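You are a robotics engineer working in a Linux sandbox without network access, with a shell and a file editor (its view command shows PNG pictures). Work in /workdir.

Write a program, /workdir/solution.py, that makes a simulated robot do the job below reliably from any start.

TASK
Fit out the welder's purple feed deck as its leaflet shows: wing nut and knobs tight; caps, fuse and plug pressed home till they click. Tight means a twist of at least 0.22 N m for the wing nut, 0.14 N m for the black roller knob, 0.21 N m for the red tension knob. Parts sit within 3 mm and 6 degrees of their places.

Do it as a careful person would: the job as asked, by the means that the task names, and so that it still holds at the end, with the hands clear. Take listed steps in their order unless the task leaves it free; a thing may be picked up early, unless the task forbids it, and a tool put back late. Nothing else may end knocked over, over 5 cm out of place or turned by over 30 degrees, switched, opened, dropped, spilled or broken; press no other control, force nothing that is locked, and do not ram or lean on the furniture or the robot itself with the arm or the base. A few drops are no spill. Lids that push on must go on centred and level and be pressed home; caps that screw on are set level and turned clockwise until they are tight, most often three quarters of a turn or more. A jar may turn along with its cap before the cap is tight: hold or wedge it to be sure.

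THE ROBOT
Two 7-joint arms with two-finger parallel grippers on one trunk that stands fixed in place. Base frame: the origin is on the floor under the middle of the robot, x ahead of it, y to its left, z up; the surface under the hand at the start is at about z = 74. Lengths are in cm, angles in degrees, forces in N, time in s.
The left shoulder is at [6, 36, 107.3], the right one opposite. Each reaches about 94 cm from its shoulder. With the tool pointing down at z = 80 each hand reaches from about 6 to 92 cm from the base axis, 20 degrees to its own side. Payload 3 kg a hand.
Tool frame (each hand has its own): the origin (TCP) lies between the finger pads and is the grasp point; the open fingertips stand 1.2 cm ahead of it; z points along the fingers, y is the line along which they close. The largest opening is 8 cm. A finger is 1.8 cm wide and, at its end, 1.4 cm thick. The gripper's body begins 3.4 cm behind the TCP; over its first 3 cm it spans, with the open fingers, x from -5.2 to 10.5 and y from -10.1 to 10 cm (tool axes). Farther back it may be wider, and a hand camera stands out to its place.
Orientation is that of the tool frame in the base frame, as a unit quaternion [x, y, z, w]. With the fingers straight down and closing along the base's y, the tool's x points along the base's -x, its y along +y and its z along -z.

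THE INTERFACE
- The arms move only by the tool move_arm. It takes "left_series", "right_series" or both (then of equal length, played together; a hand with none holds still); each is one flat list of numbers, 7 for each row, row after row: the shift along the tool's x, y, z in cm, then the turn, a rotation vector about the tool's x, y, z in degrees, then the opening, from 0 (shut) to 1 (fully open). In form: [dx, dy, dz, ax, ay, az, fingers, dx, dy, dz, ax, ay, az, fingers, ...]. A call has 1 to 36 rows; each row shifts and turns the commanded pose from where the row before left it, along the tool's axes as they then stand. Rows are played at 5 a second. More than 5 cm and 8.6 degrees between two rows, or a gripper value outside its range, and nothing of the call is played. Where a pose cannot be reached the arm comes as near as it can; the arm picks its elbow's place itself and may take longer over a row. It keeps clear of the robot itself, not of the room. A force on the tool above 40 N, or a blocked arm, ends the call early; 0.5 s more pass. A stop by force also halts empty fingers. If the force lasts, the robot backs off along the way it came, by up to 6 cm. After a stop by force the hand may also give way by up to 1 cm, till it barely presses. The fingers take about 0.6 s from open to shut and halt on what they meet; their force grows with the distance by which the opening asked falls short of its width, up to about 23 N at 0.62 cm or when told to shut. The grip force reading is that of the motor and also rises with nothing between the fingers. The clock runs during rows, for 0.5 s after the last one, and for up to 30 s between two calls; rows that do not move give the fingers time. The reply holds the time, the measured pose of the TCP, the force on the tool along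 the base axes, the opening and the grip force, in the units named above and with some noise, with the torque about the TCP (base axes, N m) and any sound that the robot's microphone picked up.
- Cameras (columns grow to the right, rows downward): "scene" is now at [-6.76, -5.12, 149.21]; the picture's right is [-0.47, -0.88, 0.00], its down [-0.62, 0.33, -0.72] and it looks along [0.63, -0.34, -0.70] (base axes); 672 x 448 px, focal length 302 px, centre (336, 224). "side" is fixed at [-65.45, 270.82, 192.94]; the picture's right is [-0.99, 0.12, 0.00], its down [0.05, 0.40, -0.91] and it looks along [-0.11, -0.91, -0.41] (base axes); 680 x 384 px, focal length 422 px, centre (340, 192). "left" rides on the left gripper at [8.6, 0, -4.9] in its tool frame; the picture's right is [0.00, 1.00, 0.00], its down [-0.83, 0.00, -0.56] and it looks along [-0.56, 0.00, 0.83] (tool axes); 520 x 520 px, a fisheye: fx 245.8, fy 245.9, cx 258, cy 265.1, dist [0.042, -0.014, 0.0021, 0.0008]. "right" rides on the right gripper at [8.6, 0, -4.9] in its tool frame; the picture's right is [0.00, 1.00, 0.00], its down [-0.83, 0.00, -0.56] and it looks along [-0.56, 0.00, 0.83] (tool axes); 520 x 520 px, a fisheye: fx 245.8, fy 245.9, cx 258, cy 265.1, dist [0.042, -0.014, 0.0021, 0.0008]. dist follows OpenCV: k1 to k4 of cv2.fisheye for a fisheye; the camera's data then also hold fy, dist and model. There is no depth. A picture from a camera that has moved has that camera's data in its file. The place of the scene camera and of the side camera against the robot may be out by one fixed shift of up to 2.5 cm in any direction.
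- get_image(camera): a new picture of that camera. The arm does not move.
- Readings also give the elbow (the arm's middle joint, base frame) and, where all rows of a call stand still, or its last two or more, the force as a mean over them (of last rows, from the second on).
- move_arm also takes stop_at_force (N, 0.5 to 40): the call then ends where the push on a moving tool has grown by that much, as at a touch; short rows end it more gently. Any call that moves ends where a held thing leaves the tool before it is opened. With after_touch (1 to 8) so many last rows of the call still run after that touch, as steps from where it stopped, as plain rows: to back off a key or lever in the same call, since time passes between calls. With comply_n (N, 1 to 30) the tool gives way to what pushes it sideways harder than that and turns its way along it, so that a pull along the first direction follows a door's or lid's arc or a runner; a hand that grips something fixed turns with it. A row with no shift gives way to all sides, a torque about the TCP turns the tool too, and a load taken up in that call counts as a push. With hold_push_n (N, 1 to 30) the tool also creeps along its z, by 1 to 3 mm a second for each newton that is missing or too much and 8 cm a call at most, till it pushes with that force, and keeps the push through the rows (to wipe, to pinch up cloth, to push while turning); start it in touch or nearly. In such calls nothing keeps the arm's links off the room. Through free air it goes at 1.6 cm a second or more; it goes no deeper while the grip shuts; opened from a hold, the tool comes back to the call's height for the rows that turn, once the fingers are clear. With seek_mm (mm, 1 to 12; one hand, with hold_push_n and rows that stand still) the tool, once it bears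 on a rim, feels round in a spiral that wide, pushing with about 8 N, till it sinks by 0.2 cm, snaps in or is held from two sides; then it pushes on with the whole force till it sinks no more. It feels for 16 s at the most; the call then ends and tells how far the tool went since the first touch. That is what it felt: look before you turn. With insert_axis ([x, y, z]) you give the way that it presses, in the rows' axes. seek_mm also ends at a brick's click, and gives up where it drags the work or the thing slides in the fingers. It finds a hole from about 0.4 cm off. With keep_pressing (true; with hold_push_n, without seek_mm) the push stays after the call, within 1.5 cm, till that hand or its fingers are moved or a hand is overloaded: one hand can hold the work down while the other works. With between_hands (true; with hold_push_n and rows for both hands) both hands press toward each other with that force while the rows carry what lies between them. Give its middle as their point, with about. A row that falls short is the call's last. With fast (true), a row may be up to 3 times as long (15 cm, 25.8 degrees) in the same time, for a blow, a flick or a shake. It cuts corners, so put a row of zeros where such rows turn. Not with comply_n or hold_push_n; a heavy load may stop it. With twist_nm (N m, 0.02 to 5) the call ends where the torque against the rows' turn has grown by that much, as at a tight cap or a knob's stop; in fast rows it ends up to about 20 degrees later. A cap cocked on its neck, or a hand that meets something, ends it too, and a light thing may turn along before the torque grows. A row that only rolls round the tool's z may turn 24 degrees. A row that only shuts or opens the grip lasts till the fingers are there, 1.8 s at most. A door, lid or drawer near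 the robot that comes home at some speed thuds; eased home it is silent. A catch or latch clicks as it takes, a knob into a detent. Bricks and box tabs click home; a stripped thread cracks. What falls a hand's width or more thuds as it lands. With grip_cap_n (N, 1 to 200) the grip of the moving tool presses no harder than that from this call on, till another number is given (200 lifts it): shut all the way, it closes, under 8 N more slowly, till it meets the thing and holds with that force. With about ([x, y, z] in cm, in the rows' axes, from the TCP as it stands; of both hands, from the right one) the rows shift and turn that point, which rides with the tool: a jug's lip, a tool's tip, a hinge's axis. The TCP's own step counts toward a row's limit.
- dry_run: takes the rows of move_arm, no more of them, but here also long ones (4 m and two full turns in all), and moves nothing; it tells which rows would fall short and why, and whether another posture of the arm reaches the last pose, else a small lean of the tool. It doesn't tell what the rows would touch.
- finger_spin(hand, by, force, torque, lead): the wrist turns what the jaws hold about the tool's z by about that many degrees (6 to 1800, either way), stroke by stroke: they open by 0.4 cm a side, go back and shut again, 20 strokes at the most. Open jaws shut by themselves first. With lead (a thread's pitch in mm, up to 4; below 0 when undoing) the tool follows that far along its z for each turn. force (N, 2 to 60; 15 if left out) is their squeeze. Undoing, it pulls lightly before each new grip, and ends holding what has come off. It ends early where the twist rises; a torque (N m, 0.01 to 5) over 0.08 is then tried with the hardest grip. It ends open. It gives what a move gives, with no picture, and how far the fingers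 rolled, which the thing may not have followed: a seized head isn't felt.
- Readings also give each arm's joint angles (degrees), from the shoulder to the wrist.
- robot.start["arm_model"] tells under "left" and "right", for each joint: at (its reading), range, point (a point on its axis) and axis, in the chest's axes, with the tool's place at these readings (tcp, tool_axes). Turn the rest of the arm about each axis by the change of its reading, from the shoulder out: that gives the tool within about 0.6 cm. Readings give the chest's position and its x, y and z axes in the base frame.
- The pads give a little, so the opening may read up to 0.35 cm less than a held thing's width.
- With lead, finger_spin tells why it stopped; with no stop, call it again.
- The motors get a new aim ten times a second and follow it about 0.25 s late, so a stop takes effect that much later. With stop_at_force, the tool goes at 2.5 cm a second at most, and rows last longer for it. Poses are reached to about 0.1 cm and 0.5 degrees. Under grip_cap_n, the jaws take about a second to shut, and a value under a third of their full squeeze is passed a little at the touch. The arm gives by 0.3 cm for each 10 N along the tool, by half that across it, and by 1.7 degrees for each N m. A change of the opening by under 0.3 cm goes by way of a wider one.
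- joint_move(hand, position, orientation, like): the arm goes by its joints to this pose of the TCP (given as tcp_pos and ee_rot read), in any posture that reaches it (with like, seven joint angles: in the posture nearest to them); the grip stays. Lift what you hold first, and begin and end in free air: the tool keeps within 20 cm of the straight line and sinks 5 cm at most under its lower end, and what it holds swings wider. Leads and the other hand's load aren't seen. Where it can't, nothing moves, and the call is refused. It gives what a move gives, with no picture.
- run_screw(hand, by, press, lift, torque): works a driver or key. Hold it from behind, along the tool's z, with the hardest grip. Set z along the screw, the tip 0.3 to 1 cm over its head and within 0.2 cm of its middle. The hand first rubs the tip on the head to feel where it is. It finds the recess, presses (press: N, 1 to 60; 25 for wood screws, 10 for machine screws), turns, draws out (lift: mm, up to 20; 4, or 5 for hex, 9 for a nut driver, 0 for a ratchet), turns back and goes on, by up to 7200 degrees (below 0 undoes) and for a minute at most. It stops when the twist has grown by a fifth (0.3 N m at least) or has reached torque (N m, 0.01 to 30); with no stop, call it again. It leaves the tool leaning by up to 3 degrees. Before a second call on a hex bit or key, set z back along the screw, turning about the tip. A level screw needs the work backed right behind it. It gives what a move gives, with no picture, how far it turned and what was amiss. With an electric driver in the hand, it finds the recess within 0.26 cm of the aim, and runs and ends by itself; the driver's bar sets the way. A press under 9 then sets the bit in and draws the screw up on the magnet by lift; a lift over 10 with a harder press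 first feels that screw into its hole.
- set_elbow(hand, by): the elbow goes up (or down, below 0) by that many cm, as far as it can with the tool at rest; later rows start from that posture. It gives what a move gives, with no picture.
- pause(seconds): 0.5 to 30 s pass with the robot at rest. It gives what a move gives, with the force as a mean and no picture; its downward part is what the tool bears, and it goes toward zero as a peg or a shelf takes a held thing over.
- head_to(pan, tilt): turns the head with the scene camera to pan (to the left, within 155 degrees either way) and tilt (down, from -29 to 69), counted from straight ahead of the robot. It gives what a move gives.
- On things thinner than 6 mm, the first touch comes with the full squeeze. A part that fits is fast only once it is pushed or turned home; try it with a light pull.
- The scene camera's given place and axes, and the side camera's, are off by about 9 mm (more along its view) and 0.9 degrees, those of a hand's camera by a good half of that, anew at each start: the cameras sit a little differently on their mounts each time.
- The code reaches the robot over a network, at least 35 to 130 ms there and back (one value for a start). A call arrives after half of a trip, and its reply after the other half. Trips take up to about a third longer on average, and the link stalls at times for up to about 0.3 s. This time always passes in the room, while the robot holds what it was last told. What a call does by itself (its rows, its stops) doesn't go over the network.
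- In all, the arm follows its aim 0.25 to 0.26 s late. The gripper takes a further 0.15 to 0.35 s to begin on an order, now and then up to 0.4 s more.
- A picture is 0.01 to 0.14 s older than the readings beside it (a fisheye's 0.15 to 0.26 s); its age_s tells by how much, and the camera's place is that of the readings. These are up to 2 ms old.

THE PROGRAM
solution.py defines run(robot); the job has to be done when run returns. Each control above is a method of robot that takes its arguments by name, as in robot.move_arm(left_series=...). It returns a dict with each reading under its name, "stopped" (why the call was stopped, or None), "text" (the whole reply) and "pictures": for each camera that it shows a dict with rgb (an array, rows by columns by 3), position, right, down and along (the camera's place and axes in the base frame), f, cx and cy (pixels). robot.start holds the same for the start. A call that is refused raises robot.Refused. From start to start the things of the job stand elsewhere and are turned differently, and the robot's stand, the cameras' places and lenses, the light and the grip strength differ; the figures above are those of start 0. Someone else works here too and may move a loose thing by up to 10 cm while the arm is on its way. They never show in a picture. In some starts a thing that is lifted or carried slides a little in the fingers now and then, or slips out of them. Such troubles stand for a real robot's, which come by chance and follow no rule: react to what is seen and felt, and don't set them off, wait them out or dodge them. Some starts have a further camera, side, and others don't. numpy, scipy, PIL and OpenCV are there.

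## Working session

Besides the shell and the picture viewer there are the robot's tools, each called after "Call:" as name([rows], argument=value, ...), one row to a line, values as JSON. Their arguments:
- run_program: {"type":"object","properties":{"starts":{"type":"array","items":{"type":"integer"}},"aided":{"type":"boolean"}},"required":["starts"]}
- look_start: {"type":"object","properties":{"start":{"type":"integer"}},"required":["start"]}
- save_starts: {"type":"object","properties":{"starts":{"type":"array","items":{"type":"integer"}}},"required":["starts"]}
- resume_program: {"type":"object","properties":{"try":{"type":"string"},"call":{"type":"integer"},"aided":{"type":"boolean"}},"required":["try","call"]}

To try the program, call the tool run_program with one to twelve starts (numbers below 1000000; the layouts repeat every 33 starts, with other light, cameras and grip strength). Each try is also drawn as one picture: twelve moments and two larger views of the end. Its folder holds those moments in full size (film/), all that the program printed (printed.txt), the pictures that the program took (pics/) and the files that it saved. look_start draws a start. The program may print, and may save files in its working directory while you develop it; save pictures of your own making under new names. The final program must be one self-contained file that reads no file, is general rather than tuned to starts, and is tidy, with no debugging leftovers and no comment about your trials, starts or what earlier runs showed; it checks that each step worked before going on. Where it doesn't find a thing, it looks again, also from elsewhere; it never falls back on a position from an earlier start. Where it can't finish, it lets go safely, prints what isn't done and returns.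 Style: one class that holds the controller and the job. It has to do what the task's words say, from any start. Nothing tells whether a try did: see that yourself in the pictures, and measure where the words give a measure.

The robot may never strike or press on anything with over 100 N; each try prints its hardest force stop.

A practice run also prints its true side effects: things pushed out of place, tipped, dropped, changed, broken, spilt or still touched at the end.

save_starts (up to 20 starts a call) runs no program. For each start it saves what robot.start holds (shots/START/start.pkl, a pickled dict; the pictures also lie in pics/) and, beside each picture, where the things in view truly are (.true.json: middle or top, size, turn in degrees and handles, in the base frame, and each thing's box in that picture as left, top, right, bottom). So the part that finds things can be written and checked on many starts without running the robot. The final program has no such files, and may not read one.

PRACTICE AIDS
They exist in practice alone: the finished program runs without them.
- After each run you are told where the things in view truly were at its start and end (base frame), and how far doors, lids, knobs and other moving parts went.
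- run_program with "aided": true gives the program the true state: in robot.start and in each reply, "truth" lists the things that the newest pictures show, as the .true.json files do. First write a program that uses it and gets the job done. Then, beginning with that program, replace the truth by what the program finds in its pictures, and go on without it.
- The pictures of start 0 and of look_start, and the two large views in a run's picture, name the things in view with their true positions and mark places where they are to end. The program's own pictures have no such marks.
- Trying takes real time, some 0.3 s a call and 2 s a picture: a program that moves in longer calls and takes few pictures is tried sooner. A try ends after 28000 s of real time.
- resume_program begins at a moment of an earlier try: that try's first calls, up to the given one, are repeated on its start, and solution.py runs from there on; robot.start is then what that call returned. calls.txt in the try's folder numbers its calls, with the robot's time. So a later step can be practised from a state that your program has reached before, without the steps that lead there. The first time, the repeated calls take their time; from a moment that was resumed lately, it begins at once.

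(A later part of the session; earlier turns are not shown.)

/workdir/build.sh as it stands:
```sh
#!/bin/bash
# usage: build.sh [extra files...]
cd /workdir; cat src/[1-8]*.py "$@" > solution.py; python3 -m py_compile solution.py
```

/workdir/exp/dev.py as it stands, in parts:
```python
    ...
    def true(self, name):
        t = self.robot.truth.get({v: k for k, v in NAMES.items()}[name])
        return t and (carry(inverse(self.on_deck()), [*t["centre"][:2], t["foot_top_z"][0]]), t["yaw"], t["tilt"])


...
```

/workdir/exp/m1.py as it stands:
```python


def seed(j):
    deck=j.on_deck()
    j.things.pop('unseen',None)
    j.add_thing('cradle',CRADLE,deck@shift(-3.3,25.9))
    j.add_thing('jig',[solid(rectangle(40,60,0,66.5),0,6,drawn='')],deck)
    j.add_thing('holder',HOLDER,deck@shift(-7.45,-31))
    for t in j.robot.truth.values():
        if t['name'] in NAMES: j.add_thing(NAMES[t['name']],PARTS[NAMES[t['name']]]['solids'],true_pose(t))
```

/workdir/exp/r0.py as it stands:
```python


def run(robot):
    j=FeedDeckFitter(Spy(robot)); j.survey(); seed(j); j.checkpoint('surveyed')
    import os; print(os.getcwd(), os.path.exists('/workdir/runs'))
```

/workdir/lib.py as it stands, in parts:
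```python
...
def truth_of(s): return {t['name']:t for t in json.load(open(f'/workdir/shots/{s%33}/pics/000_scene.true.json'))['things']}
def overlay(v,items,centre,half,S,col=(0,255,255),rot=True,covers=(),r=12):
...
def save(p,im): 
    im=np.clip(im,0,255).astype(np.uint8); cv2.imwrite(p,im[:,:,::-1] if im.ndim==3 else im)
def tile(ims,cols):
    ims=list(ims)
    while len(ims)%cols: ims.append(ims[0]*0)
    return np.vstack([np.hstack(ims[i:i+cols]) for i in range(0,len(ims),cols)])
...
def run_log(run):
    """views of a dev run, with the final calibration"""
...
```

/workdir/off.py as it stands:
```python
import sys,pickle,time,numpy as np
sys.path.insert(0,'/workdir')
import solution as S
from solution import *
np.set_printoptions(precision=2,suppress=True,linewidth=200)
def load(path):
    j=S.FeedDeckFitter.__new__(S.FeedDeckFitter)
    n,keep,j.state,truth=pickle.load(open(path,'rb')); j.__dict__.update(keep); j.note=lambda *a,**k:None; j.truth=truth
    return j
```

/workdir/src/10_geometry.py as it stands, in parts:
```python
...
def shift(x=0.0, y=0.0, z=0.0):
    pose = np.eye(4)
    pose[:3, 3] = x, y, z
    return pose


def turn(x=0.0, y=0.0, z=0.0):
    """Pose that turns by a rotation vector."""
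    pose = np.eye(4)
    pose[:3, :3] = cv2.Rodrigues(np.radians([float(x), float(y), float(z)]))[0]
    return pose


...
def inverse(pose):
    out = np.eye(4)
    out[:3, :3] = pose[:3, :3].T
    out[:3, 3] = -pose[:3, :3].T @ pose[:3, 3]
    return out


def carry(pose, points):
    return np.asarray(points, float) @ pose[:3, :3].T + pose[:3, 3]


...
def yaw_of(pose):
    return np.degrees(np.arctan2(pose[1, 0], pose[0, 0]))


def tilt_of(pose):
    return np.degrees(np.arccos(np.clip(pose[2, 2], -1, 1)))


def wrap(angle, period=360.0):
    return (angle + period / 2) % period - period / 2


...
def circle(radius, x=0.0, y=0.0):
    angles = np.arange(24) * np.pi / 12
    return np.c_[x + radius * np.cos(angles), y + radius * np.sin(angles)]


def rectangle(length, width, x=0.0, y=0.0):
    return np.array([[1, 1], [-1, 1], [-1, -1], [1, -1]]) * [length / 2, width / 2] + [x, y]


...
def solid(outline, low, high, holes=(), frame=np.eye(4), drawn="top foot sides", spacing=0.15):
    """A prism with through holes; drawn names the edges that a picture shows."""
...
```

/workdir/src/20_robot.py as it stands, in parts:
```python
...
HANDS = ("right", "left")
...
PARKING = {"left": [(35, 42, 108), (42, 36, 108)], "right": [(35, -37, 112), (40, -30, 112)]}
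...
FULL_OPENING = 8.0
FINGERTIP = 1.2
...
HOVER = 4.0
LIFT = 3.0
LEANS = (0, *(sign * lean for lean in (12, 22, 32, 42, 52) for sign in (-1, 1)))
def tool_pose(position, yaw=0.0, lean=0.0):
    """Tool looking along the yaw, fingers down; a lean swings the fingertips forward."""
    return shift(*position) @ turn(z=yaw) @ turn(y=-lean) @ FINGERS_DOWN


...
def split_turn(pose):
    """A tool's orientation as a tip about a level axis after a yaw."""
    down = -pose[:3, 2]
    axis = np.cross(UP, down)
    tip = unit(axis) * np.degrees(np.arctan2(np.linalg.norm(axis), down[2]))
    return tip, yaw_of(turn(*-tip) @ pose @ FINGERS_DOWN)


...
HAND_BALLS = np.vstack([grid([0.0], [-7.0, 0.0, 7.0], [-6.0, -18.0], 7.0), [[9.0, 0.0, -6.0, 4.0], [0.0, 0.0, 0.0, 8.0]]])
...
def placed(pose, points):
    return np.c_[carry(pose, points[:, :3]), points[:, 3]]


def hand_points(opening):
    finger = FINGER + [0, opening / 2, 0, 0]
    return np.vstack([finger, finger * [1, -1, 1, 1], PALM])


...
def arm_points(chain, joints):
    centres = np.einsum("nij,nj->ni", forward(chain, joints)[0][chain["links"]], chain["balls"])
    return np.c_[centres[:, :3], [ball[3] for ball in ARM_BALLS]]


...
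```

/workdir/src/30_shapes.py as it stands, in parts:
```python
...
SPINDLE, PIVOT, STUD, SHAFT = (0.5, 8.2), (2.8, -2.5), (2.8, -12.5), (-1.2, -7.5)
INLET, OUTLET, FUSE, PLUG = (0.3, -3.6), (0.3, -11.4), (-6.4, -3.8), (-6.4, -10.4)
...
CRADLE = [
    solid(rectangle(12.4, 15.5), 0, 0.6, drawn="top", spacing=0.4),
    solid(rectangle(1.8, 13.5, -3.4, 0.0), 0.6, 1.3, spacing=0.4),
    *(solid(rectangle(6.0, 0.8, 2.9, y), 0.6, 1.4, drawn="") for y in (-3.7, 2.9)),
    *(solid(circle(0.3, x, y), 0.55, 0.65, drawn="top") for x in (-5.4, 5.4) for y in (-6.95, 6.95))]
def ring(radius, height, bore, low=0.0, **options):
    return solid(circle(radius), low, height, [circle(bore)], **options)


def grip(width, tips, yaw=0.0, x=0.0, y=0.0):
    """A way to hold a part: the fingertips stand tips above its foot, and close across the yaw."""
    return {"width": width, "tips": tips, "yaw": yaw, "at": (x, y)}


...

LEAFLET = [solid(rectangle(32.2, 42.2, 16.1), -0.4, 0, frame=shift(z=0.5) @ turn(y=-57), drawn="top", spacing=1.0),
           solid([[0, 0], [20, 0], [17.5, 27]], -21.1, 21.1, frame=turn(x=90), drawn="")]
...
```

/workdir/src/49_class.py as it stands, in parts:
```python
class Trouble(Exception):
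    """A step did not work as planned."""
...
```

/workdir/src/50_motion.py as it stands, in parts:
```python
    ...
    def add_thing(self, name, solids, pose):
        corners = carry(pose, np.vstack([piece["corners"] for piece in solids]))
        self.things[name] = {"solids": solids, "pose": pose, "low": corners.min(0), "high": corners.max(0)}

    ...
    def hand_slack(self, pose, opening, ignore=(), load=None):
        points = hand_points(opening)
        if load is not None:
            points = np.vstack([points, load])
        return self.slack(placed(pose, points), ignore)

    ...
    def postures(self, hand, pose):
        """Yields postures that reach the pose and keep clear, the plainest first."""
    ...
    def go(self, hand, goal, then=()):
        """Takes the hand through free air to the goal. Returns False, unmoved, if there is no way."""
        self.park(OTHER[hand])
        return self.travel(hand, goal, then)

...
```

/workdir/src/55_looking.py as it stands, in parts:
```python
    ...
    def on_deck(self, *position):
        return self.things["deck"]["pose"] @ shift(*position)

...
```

```bash
cd /workdir; python3 - <<'E'
p='src/30_shapes.py'; s=open(p).read()
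a=s.index("def grip("); b=s.index("LEAFLET = ")
s=s[:a]+'''def grip(width, z, yaw=0.0, x=0.0, y=0.0, roll=0.0, length=0.0):
    """A place to pinch a part. The fingers close along the y of its frame; length is that of flat faces."""
    return {"width": width, "length": length, "frame": shift(x, y, z) @ turn(z=yaw) @ turn(x=roll)}


def part(solids, period, grips, place, seat, entry, fixing="loose", yaw=0.0, torque=0.0, two_sided=False):
    """A part looks the same after a turn by period (0: round). Going onto the deck at place, its foot
    meets the post or socket at the height entry and ends at the height seat."""
    corners = np.vstack([piece["corners"] for piece in solids])
    return {"solids": solids, "period": period, "grips": grips, "fixing": fixing, "torque": torque,
            "seat": shift(*place, seat) @ turn(z=yaw), "travel": entry - seat, "corners": corners, "two_sided": two_sided,
            "height": corners[:, 2].max(), "radius": np.hypot(*corners[:, :2].T).max()}


WING = [[0.75, 0.2], [1.46, 0.48], [2.28, 1.58], [2.1, 2.36], [1.41, 2.34], [0.75, 1.16]]
GUIDE = [solid(rectangle(2.0, 1.3), 0, 3.3), solid(circle(0.3), -1.68, 1.68, frame=shift(z=2.68) @ turn(y=90))]
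GUIDE_GRIPS = [grip(1.3, 2.7, length=3.4), grip(2.0, 1.3, 90)]
PIN = (1.6, -7.5)

PARTS = {
    "brake washer": part([ring(1.98, 0.4, 0.8)], 0, [grip(4.0, 0.4)], SPINDLE, 5.8, 12.15, two_sided=True),
    "spool": part([ring(5.0, 0.28, 0.85, spacing=0.3), ring(5.0, 4.4, 0.85, low=4.12, spacing=0.3),
                   solid(circle(4.25), 0.28, 4.12, drawn="sides"),
                   *(ring(radius, 4.41, 0.85, low=-0.01, drawn="top foot", spacing=0.3) for radius in (4.0, 2.0))],
                  0, [grip(4.4, 2.2, x=3.2, roll=90)], SPINDLE, 6.2, 12.15),
    "spool washer": part([ring(1.78, 0.38, 0.8)], 0, [grip(3.6, 0.4)], SPINDLE, 10.6, 12.15, two_sided=True),
    "collar": part([ring(1.2, 1.36, 0.8)], 0, [grip(2.4, 0.85)], SPINDLE, 11.0, 12.15, two_sided=True),
    "wing nut": part([solid(circle(1.08), 0, 0.27, drawn="top"), ring(0.83, 1.14, 0.44, low=0.27, drawn="top sides"),
                      *(solid(WING, -0.24, 0.24, frame=turn(z=angle) @ turn(x=90)) for angle in (0, 180))],
                     180, [grip(1.66, 1.05)], SPINDLE, 12.4, 13.15, "screw", torque=0.22),
    "drive roller": part([solid(circle(1.5), 0, 1.18, [rectangle(1.07, 1.07)])], 90,
                         [grip(3.0, 0.85, yaw) for yaw in range(0, 90, 15)], SHAFT, 6.0, 7.05, two_sided=True),
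    "black knob": part([ring(1.27, 1.8, 0.32, low=0.55), solid(circle(0.7), 0, 0.55, drawn="")], 0,
                       [grip(2.6, 1.15)], SHAFT, 7.2, 7.8, "screw", torque=0.14),
    "inlet guide": part(GUIDE, 180, GUIDE_GRIPS, INLET, 4.0, 5.2, yaw=90),
    "outlet guide": part(GUIDE, 180, GUIDE_GRIPS, OUTLET, 4.0, 5.2, yaw=90),
    "pressure arm": part([solid(rectangle(12.2, 2.0), 0, 1.0, [circle(0.54, -5.0), circle(0.44, 5.0)], spacing=0.25),
                          solid(rectangle(2.38, 1.12, 0, -1.54), 0, 1.0),
                          solid(circle(0.4, 0, -1.2), 1.0, 2.65, drawn="top sides")], 360,
                         [grip(0.8, 1.85, 90, y=-1.2), grip(3.1, 0.8, y=-0.55)], (2.8, -7.5), 5.2, 7.0, yaw=-90),
    "idler bearing": part([ring(1.2, 0.79, 0.43), ring(0.99, 0.8, 0.64, low=0.78, drawn="top")], 0,
                          [grip(2.4, 0.8)], PIN, 6.2, 7.9, two_sided=True),
    "green cap": part([solid(circle(0.85), 0, 1.25)], 0, [grip(1.7, 0.95)], PIVOT, 6.2, 7.0, "click"),
    "yellow cap": part([solid(circle(0.7), 0, 1.25)], 0, [grip(1.4, 0.95)], PIN, 7.0, 7.9, "click"),
    "red knob": part([ring(1.37, 2.6, 0.43, low=0.5), solid(circle(0.8), 0, 0.5, drawn="")], 0,
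                     [grip(2.8, 2.0)], STUD, 6.2, 6.9, "screw", torque=0.21),
    "fuse": part([solid(rectangle(1.6, 1.2), 0, 2.7), solid(rectangle(1.2, 0.8), 2.7, 2.71, drawn="top")], 180,
                 [grip(1.2, 2.2, length=1.6), grip(1.6, 2.2, 90, length=1.2)], FUSE, 4.0, 5.4, "click", yaw=90),
    "plug": part([solid(rectangle(3.16, 1.33), 1.3, 3.54),
                  *(solid(circle(0.17, x), 0, 1.3, drawn="foot sides") for x in (-0.95, 0.95))], 180,
                 [grip(1.4, 2.6, length=3.2), grip(3.2, 2.6, 90)], PLUG, 4.1, 5.4, "click", yaw=90)}

'''+s[b:]
open(p,'w').write(s)
E
cat > src/60_handling.py <<'E'

    # ---- Choosing how to hold a part ----

    def load(self, hand):
        """Points, in the tool's frame, of what the hand holds."""
        if self.held[hand] is None:
            return None
        points = carry(self.held[hand]["seat"], PARTS[self.held[hand]["name"]]["corners"])
        return np.c_[points, np.full(len(points), 0.05)]

    def in_reach(self, hand, pose):
        return next(self.postures(hand, pose), None) is not None

    def grasp_options(self, name):
        """All ways to take the part where it stands, the plainest first. With a skew the fingers turn it as they shut."""
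        spec, pose = PARTS[name], self.things[name]["pose"]
        floor, options = self.things[name]["low"][2] + 0.08, {}
        for (rank, hold), spin in itertools.product(enumerate(spec["grips"]), range(0, 360, spec["period"] or 15)):
            frame = pose @ turn(z=spin) @ hold["frame"]
            if abs(frame[2, 1]) > 0.2 or name == "spool" and frame[2, 0] < 0.85:
                continue
            tips = frame[2, 3] - 0.7
            for tips, flip, lean, aside, skew in itertools.product(
                    {tips, max(tips, floor)}, (-90, 90), LEANS, (0, 0.5, -0.5), (0, -15, 15, -30, 30) if hold["length"] else (0,)):
                yaw, slant = yaw_of(frame @ turn(z=90)) + flip, np.radians(abs(lean))
                square = shift(*frame[:2, 3]) @ turn(z=yaw) \
                    @ tool_pose((aside, 0, tips + FINGERTIP * np.cos(slant) + 0.9 * np.sin(slant)), 0, lean)
                askew = np.radians(abs(skew))
                options.setdefault((*np.round(square[:3].ravel(), 2), skew), {
                    "name": name, "tool": shift(*frame[:3, 3]) @ turn(z=skew) @ shift(*-frame[:3, 3]) @ square,
                    "seat": inverse(square) @ pose, "width": hold["width"], "lean": lean, "skew": skew,
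                    "span": hold["width"] * np.cos(askew) + hold["length"] * np.sin(askew),
                    "cost": abs(lean) + 3 * (lean > 0) + 14 * abs(aside) + 2 * abs(skew) + abs(wrap(yaw)) / 30
                    + 6 * rank * (spec["period"] != 90) + 15 * (tips > frame[2, 3] - 0.5) + 40 * (1 - frame[2, 0]) * (name == "spool")})
        return sorted(options.values(), key=lambda option: option["cost"])

    def can_take(self, hand, grasp):
        """Whether the hand gets round the part and away with it; notes the opening that it needs."""
        tool, part_itself = grasp["tool"], (grasp["name"],)
        if np.linalg.norm(tool[:3, 3] - 20 * tool[:3, 2] - self.chain[hand]["points"][0]) > 81:
            return False
        way = [tool, *(tool @ shift(z=-back) for back in (1, 2.5, HOVER)), shift(z=1.5) @ tool, shift(z=LIFT) @ tool]
        for spare, need in ((1.2, 0.4), (0.6, 0.15)):
            grasp["opening"], grasp["tight"] = grasp["span"] + spare, need < 0.4
            if all(self.hand_slack(pose, grasp["opening"]) >= 0 and
                   self.hand_slack(shift(z=need) @ pose, grasp["opening"], part_itself) >= need for pose in way):
                return self.hand_slack(tool, grasp["span"] + 0.3) >= 0 and self.in_reach(hand, tool) and self.in_reach(hand, way[3])
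        return False

    def seatings(self, hand, grasp):
        """Ways to bring the held part to its place: its pose when seated, and how far above that the
        fingers have to let go. The lowest and roomiest first."""
        spec = PARTS[grasp["name"]]
        opening = FULL_OPENING if grasp["name"] == "spool" else grasp["width"] + 0.5
        found = []
        for yaw, over in itertools.product(range(0, 360, 30 if spec["fixing"] == "screw" else spec["period"] or 15),
                                           (np.eye(4), shift(z=spec["height"]) @ turn(y=180))[:1 + spec["two_sided"]]):
            target = self.on_deck() @ spec["seat"] @ turn(z=yaw) @ over
            tool = target @ inverse(grasp["seat"])
            if tool[2, 2] > (0.1 if grasp["name"] == "spool" else -0.4):
                continue
            short, room = spec["travel"] + 0.4, 0.0
            for lower in np.r_[np.arange(spec["travel"] + 0.2, 0.05, -0.25), 0.0]:
                slack = self.hand_slack(shift(z=lower) @ tool, opening, (grasp["name"],))
                if slack < 0.06:
                    break
                short, room = lower, slack
            if short <= (spec["travel"] - 0.5) * (spec["fixing"] != "screw"):
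                found.append({"target": target, "tool": tool, "short": short,
                              "cost": short * 4 - 3 * min(room, 0.6) + abs(split_turn(tool)[1] - 10) / 60})
        for seating in sorted(found, key=lambda seating: seating["cost"]):
            if self.in_reach(hand, shift(z=seating["short"]) @ seating["tool"]):
                yield seating

    def tilt(self, name, pose):
        """How far the part is from standing as it has to."""
        return min(tilt_of(pose), 180 - tilt_of(pose)) if PARTS[name]["two_sided"] else tilt_of(pose)

    def righting(self, grasp):
        """The tool's pose over the origin that sets the held part down as upright as the table allows."""
        spec, points = PARTS[grasp["name"]], hand_points(grasp["width"] + 0.7)
        best = None
        for lean in grasp["lean"] + np.arange(-120, 121, 3):
            tool = tool_pose((0, 0, 0), 0, lean)
            pose = tool @ grasp["seat"]
            tool = shift(*-pose[:2, 3], -carry(pose, spec["corners"])[:, 2].min()) @ tool
            if abs(lean) < 65 and (carry(tool, points[:, :3])[:, 2] > points[:, 3] - 0.01).all():
                if best is None or self.tilt(grasp["name"], pose) < best[1]:
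                    best = tool, self.tilt(grasp["name"], pose)
        return best or (None, 180.0)

    def choose_grasp(self, name):
        """A grasp from which the part goes straight onto the deck, or else one that fetches or rights it."""
        options, spec = self.grasp_options(name), PARTS[name]
        tipped = self.tilt(name, self.things[name]["pose"]) > 10
        best = None
        for hand, grasp in itertools.product(HANDS, options):
            cost = grasp["cost"] + 40 * (hand == "left") * (name != "spool")
            if best and cost > best["cost"] or grasp["skew"] or spec["fixing"] == "screw" and (grasp["lean"] or tipped or grasp["cost"] >= 7):
                continue
            seating = next(self.seatings(hand, grasp), None) if self.can_take(hand, grasp) else None
            if seating is not None:
                cost += 8 * grasp["tight"] + 10 * min(seating["short"], 1.0) + seating["short"]
                if best is None or cost < best["cost"]:
                    best = dict(grasp, hand=hand, direct=True, cost=cost)
        if best is not None:
            return best
        if tipped:
            options.sort(key=lambda grasp: grasp["cost"] + 3 * self.righting(grasp)[1])
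        for grasp, hand in itertools.product(options, HANDS):
            if self.can_take(hand, grasp):
                return dict(grasp, hand=hand, direct=False)
        raise Trouble(f"no hand gets at the {name}")
E
./build.sh exp/dev.py exp/m1.py exp/r0.py
cat > t15.py <<'E'
from off import *
import glob
for f in sys.argv[1:]:
  j=load(glob.glob(f'runs/{f}/ck_surveyed.pkl')[0]); out=[]; T=time.time()
  for h in HANDS:
    q=next(j.postures(h,tool_pose(PARKING[h][0]))); j.resting[h]=np.vstack([arm_points(j.chain[h],q),placed(tool_pose(PARKING[h][0]),HAND_BALLS)])
  for n,spec in PARTS.items():
    t=time.time()
    try:
        g=j.choose_grasp(n); z=next(j.seatings(g['hand'],g))['short'] if g['direct'] else 0
        out.append(f"{n[:3]}:{g['hand'][0]}{'' if g['direct'] else '*'}{g['lean'] or ''}"+(f"s{g['skew']}" if g['skew'] else '')+('t' if g['tight'] else '')+(f"/{z:.1f}" if z else '')+(f"({time.time()-t:.0f}s)" if time.time()-t>3 else ''))
    except Trouble: out.append(f"{n[:3]}:NONE{j.things[n]['pose'][:2,3]-j.on_deck()[:2,3]}")
    j.add_thing(n,spec['solids'],j.on_deck()@spec['seat'])
  print(f,' '.join(out),round(time.time()-T),flush=True)
E
python3 t15.py 018_start13 018_start2 & python3 t15.py 018_start18 018_start29; wait
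```

```text
018_start13 bra:NONE[-6.53 29.47] spo:l/3.4(6s) spo:r/0.5 col:r win:r dri:r bla:r inl:r out:r pre:r* idl:NONE[ -8.83 -35.73] gre:r yel:r red:r fus:r/0.1 plu:r 24
018_start18 bra:NONE[-6.49 29.46] spo:r/3.4(6s) spo:r/0.5 col:r win:r dri:r bla:r inl:NONE[ 32.81 -24.24] out:r pre:r idl:r/0.2 gre:r yel:r red:r*12 fus:r/0.1 plu:r 25
018_start29 bra:NONE[-6.52 29.47] spo:l/3.4(9s) spo:r/0.5 col:r win:NONE[13.08 16.27] dri:r bla:NONE[  6.88 -35.93] inl:r out:r pre:r idl:r-12t gre:r yel:r red:r fus:r12/0.1 plu:r 25
018_start2 bra:NONE[-6.47 29.5 ] spo:l/3.4(8s) spo:r/0.5 col:NONE[14.53  7.  ] win:r dri:r12 bla:r*-22 inl:NONE[  1.53 -17.2 ] out:r-32t pre:r*t idl:r/0.2(5s) gre:r yel:r red:r fus:r/0.1 plu:r 30
```

```bash
cd /workdir; cat >> off.py <<'E'
import glob
def prep(run,upto):
    j=load(glob.glob(f'/workdir/runs/{run}/ck_surveyed.pkl')[0])
    for h in HANDS:
        q=next(j.postures(h,tool_pose(PARKING[h][0]))); j.resting[h]=np.vstack([arm_points(j.chain[h],q),placed(tool_pose(PARKING[h][0]),HAND_BALLS)])
    for n,spec in PARTS.items():
        if n==upto: break
        j.add_thing(n,spec['solids'],j.on_deck()@spec['seat'])
    return j
def why(j,name,k=4):
    R=[]
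    for g in j.grasp_options(name):
        tool=g['tool']; op=g['span']+.6
        way=[tool,*(tool@shift(z=-b) for b in (1,2.5,HOVER)),shift(z=1.5)@tool,shift(z=LIFT)@tool]
        s=min(j.hand_slack(shift(z=.15)@p,op,(name,)) for p in way)
        R.append((s,g,way,op))
    R.sort(key=lambda r:-r[0]); c=0; nr=0
    print(name,(j.things[name]['pose'][:2,3]-j.on_deck()[:2,3]),round(yaw_of(j.things[name]['pose'])),len(R),'free',sum(r[0]>=.15 for r in R))
    for s,g,way,op in R:
        reach=[h for h in HANDS if j.in_reach(h,g['tool']) and j.in_reach(h,way[3])]
        if not reach:
            nr+=1
            if nr>2: continue
        per={t:min(j.hand_slack(shift(z=.15)@p,op,[o for o in j.things if o!=t]) for p in way) for t in j.things}
        print('  %.2f'%s,'lean',g['lean'],'yaw',round(split_turn(g['tool'])[1]),'skew',g['skew'],reach,{t:round(v,2) for t,v in per.items() if v<.3}); c+=bool(reach)
        if c>=k: break
E
cat > t19.py <<'E'
from off import *
for run,n in (('018_start13','brake washer'),('018_start13','idler bearing'),('018_start18','inlet guide'),('018_start29','wing nut'),('018_start29','black knob'),('018_start2','collar'),('018_start2','inlet guide')):
    why(prep(run,n),n,3)
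E
python3 t19.py 2>&1 | sed 's/np.float64//g'
```

```text
brake washer [-6.53 29.47] -90 1584 free 0
  -0.12 lean -52 yaw -150 skew 0 ['right', 'left'] {'cradle': (0.04), 'jig': (-0.12), 'brake washer': (0.29)}
  -0.12 lean -52 yaw -150 skew 0 ['right', 'left'] {'cradle': (0.24), 'jig': (-0.12), 'brake washer': (0.28)}
  -0.24 lean -22 yaw 105 skew 0 ['right', 'left'] {'jig': (0.2), 'brake washer': (0.28), 'spool': (-0.24)}
idler bearing [ -8.83 -35.73] 101 792 free 0
  -0.14 lean 32 yaw -79 skew 0 ['right'] {'table': (-0.14), 'wall': (0.07), 'idler bearing': (0.26)}
  -0.14 lean 32 yaw -94 skew 0 ['right'] {'table': (-0.14), 'wall': (0.24), 'idler bearing': (0.26), 'yellow cap': (0.13)}
  -0.14 lean 32 yaw -79 skew 0 ['right'] {'table': (-0.14), 'holder': (0.28), 'idler bearing': (0.27)}
inlet guide [ 32.81 -24.24] 11 396 free 6
  0.70 lean 0 yaw 101 skew 0 [] {'inlet guide': (-0.32)}
  0.70 lean 0 yaw 101 skew 0 [] {'inlet guide': (-0.29)}
  -0.95 lean -52 yaw -154 skew 15 ['right'] {'wall': (-0.95), 'leaflet 1': (-0.52)}
  -1.59 lean 52 yaw 26 skew 15 ['right'] {'table': (-1.59), 'wall': (-0.95), 'leaflet 1': (-0.52)}
  -2.07 lean 52 yaw 11 skew 0 ['right'] {'table': (-1.59), 'leaflet 1': (-2.07), 'inlet guide': (0.25)}
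wing nut [13.08 16.27] 41 66 free 20
  0.45 lean 0 yaw -139 skew 0 [] {'wing nut': (0.19)}
  0.45 lean 0 yaw -139 skew 0 [] {'wing nut': (0.19)}
black knob [  6.88 -35.93] 41 792 free 0
  -0.37 lean -52 yaw 71 skew 0 ['right'] {'table': (-0.04), 'wall': (-0.3), 'outlet guide': (-0.37), 'black knob': (0.28)}
  -0.38 lean -52 yaw 71 skew 0 ['right'] {'table': (-0.04), 'wall': (0.17), 'outlet guide': (-0.38), 'black knob': (0.29), 'plug': (0.13)}
  -0.44 lean 22 yaw -94 skew 0 ['right'] {'wall': (-0.44), 'inlet guide': (0.06), 'black knob': (0.28)}
collar [14.53  7.  ] 138 792 free 105
  0.25 lean 0 yaw 33 skew 0 [] {'table': (0.25), 'collar': (0.25)}
  0.25 lean 0 yaw -42 skew 0 [] {'table': (0.25), 'collar': (0.25)}
  -0.70 lean -22 yaw -147 skew 0 ['right'] {'table': (0.25), 'deck': (-0.7), 'spool': (-0.51), 'collar': (0.25)}
  -0.84 lean -22 yaw -162 skew 0 ['right'] {'table': (0.25), 'deck': (-0.84), 'spool': (-0.14), 'collar': (0.25)}
  -1.56 lean -42 yaw -117 skew 0 ['right'] {'table': (0.25), 'deck': (-1.22), 'spool': (-1.56), 'collar': (0.25)}
inlet guide [  1.53 -17.2 ] 178 396 free 13
  0.70 lean -12 yaw -92 skew 0 ['right'] {'inlet guide': (-0.18)}
  0.70 lean -22 yaw -92 skew 0 ['right'] {'inlet guide': (-0.19)}
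  0.70 lean -22 yaw -92 skew 0 ['right'] {'inlet guide': (-0.24)}
```

```bash
cd /workdir; rm -f v/a.png; cat > t20.py <<'E'
from lib import *
V,L=run_log('018_start13'); d=L['things']['deck']
ims=[]
for i in (18,19,20):
    v=V[i]; im=v['rgb'].copy(); 
    items=[([solid(rectangle(40,60,0,66.5),0,6,drawn='top foot',spacing=1)],d),(CRADLE,d@shift(-3.3,25.9))]
    ims.append(overlay(v,items,carry(d,[-2,38,2]),150,1.8))
save('v/a.png',tile(ims,3))
import json
for s in (13,2):
  for f in glob.glob(f'shots/{s}/pics/*.true.json'):
    for t in json.load(open(f))['things']:
        c=np.array(truth_of(s)['blue wire spool']['centre'][:2])+[.4,-25.5]
        if t['centre'][1]-c[1]>31 or 'leaf' in t['name']: print(s,f[-20:],t['name'],np.array(t['centre'][:2])-c,t['size'],t.get('foot_top_z'))
E
python3 t20.py
```

```text
(no output)
```

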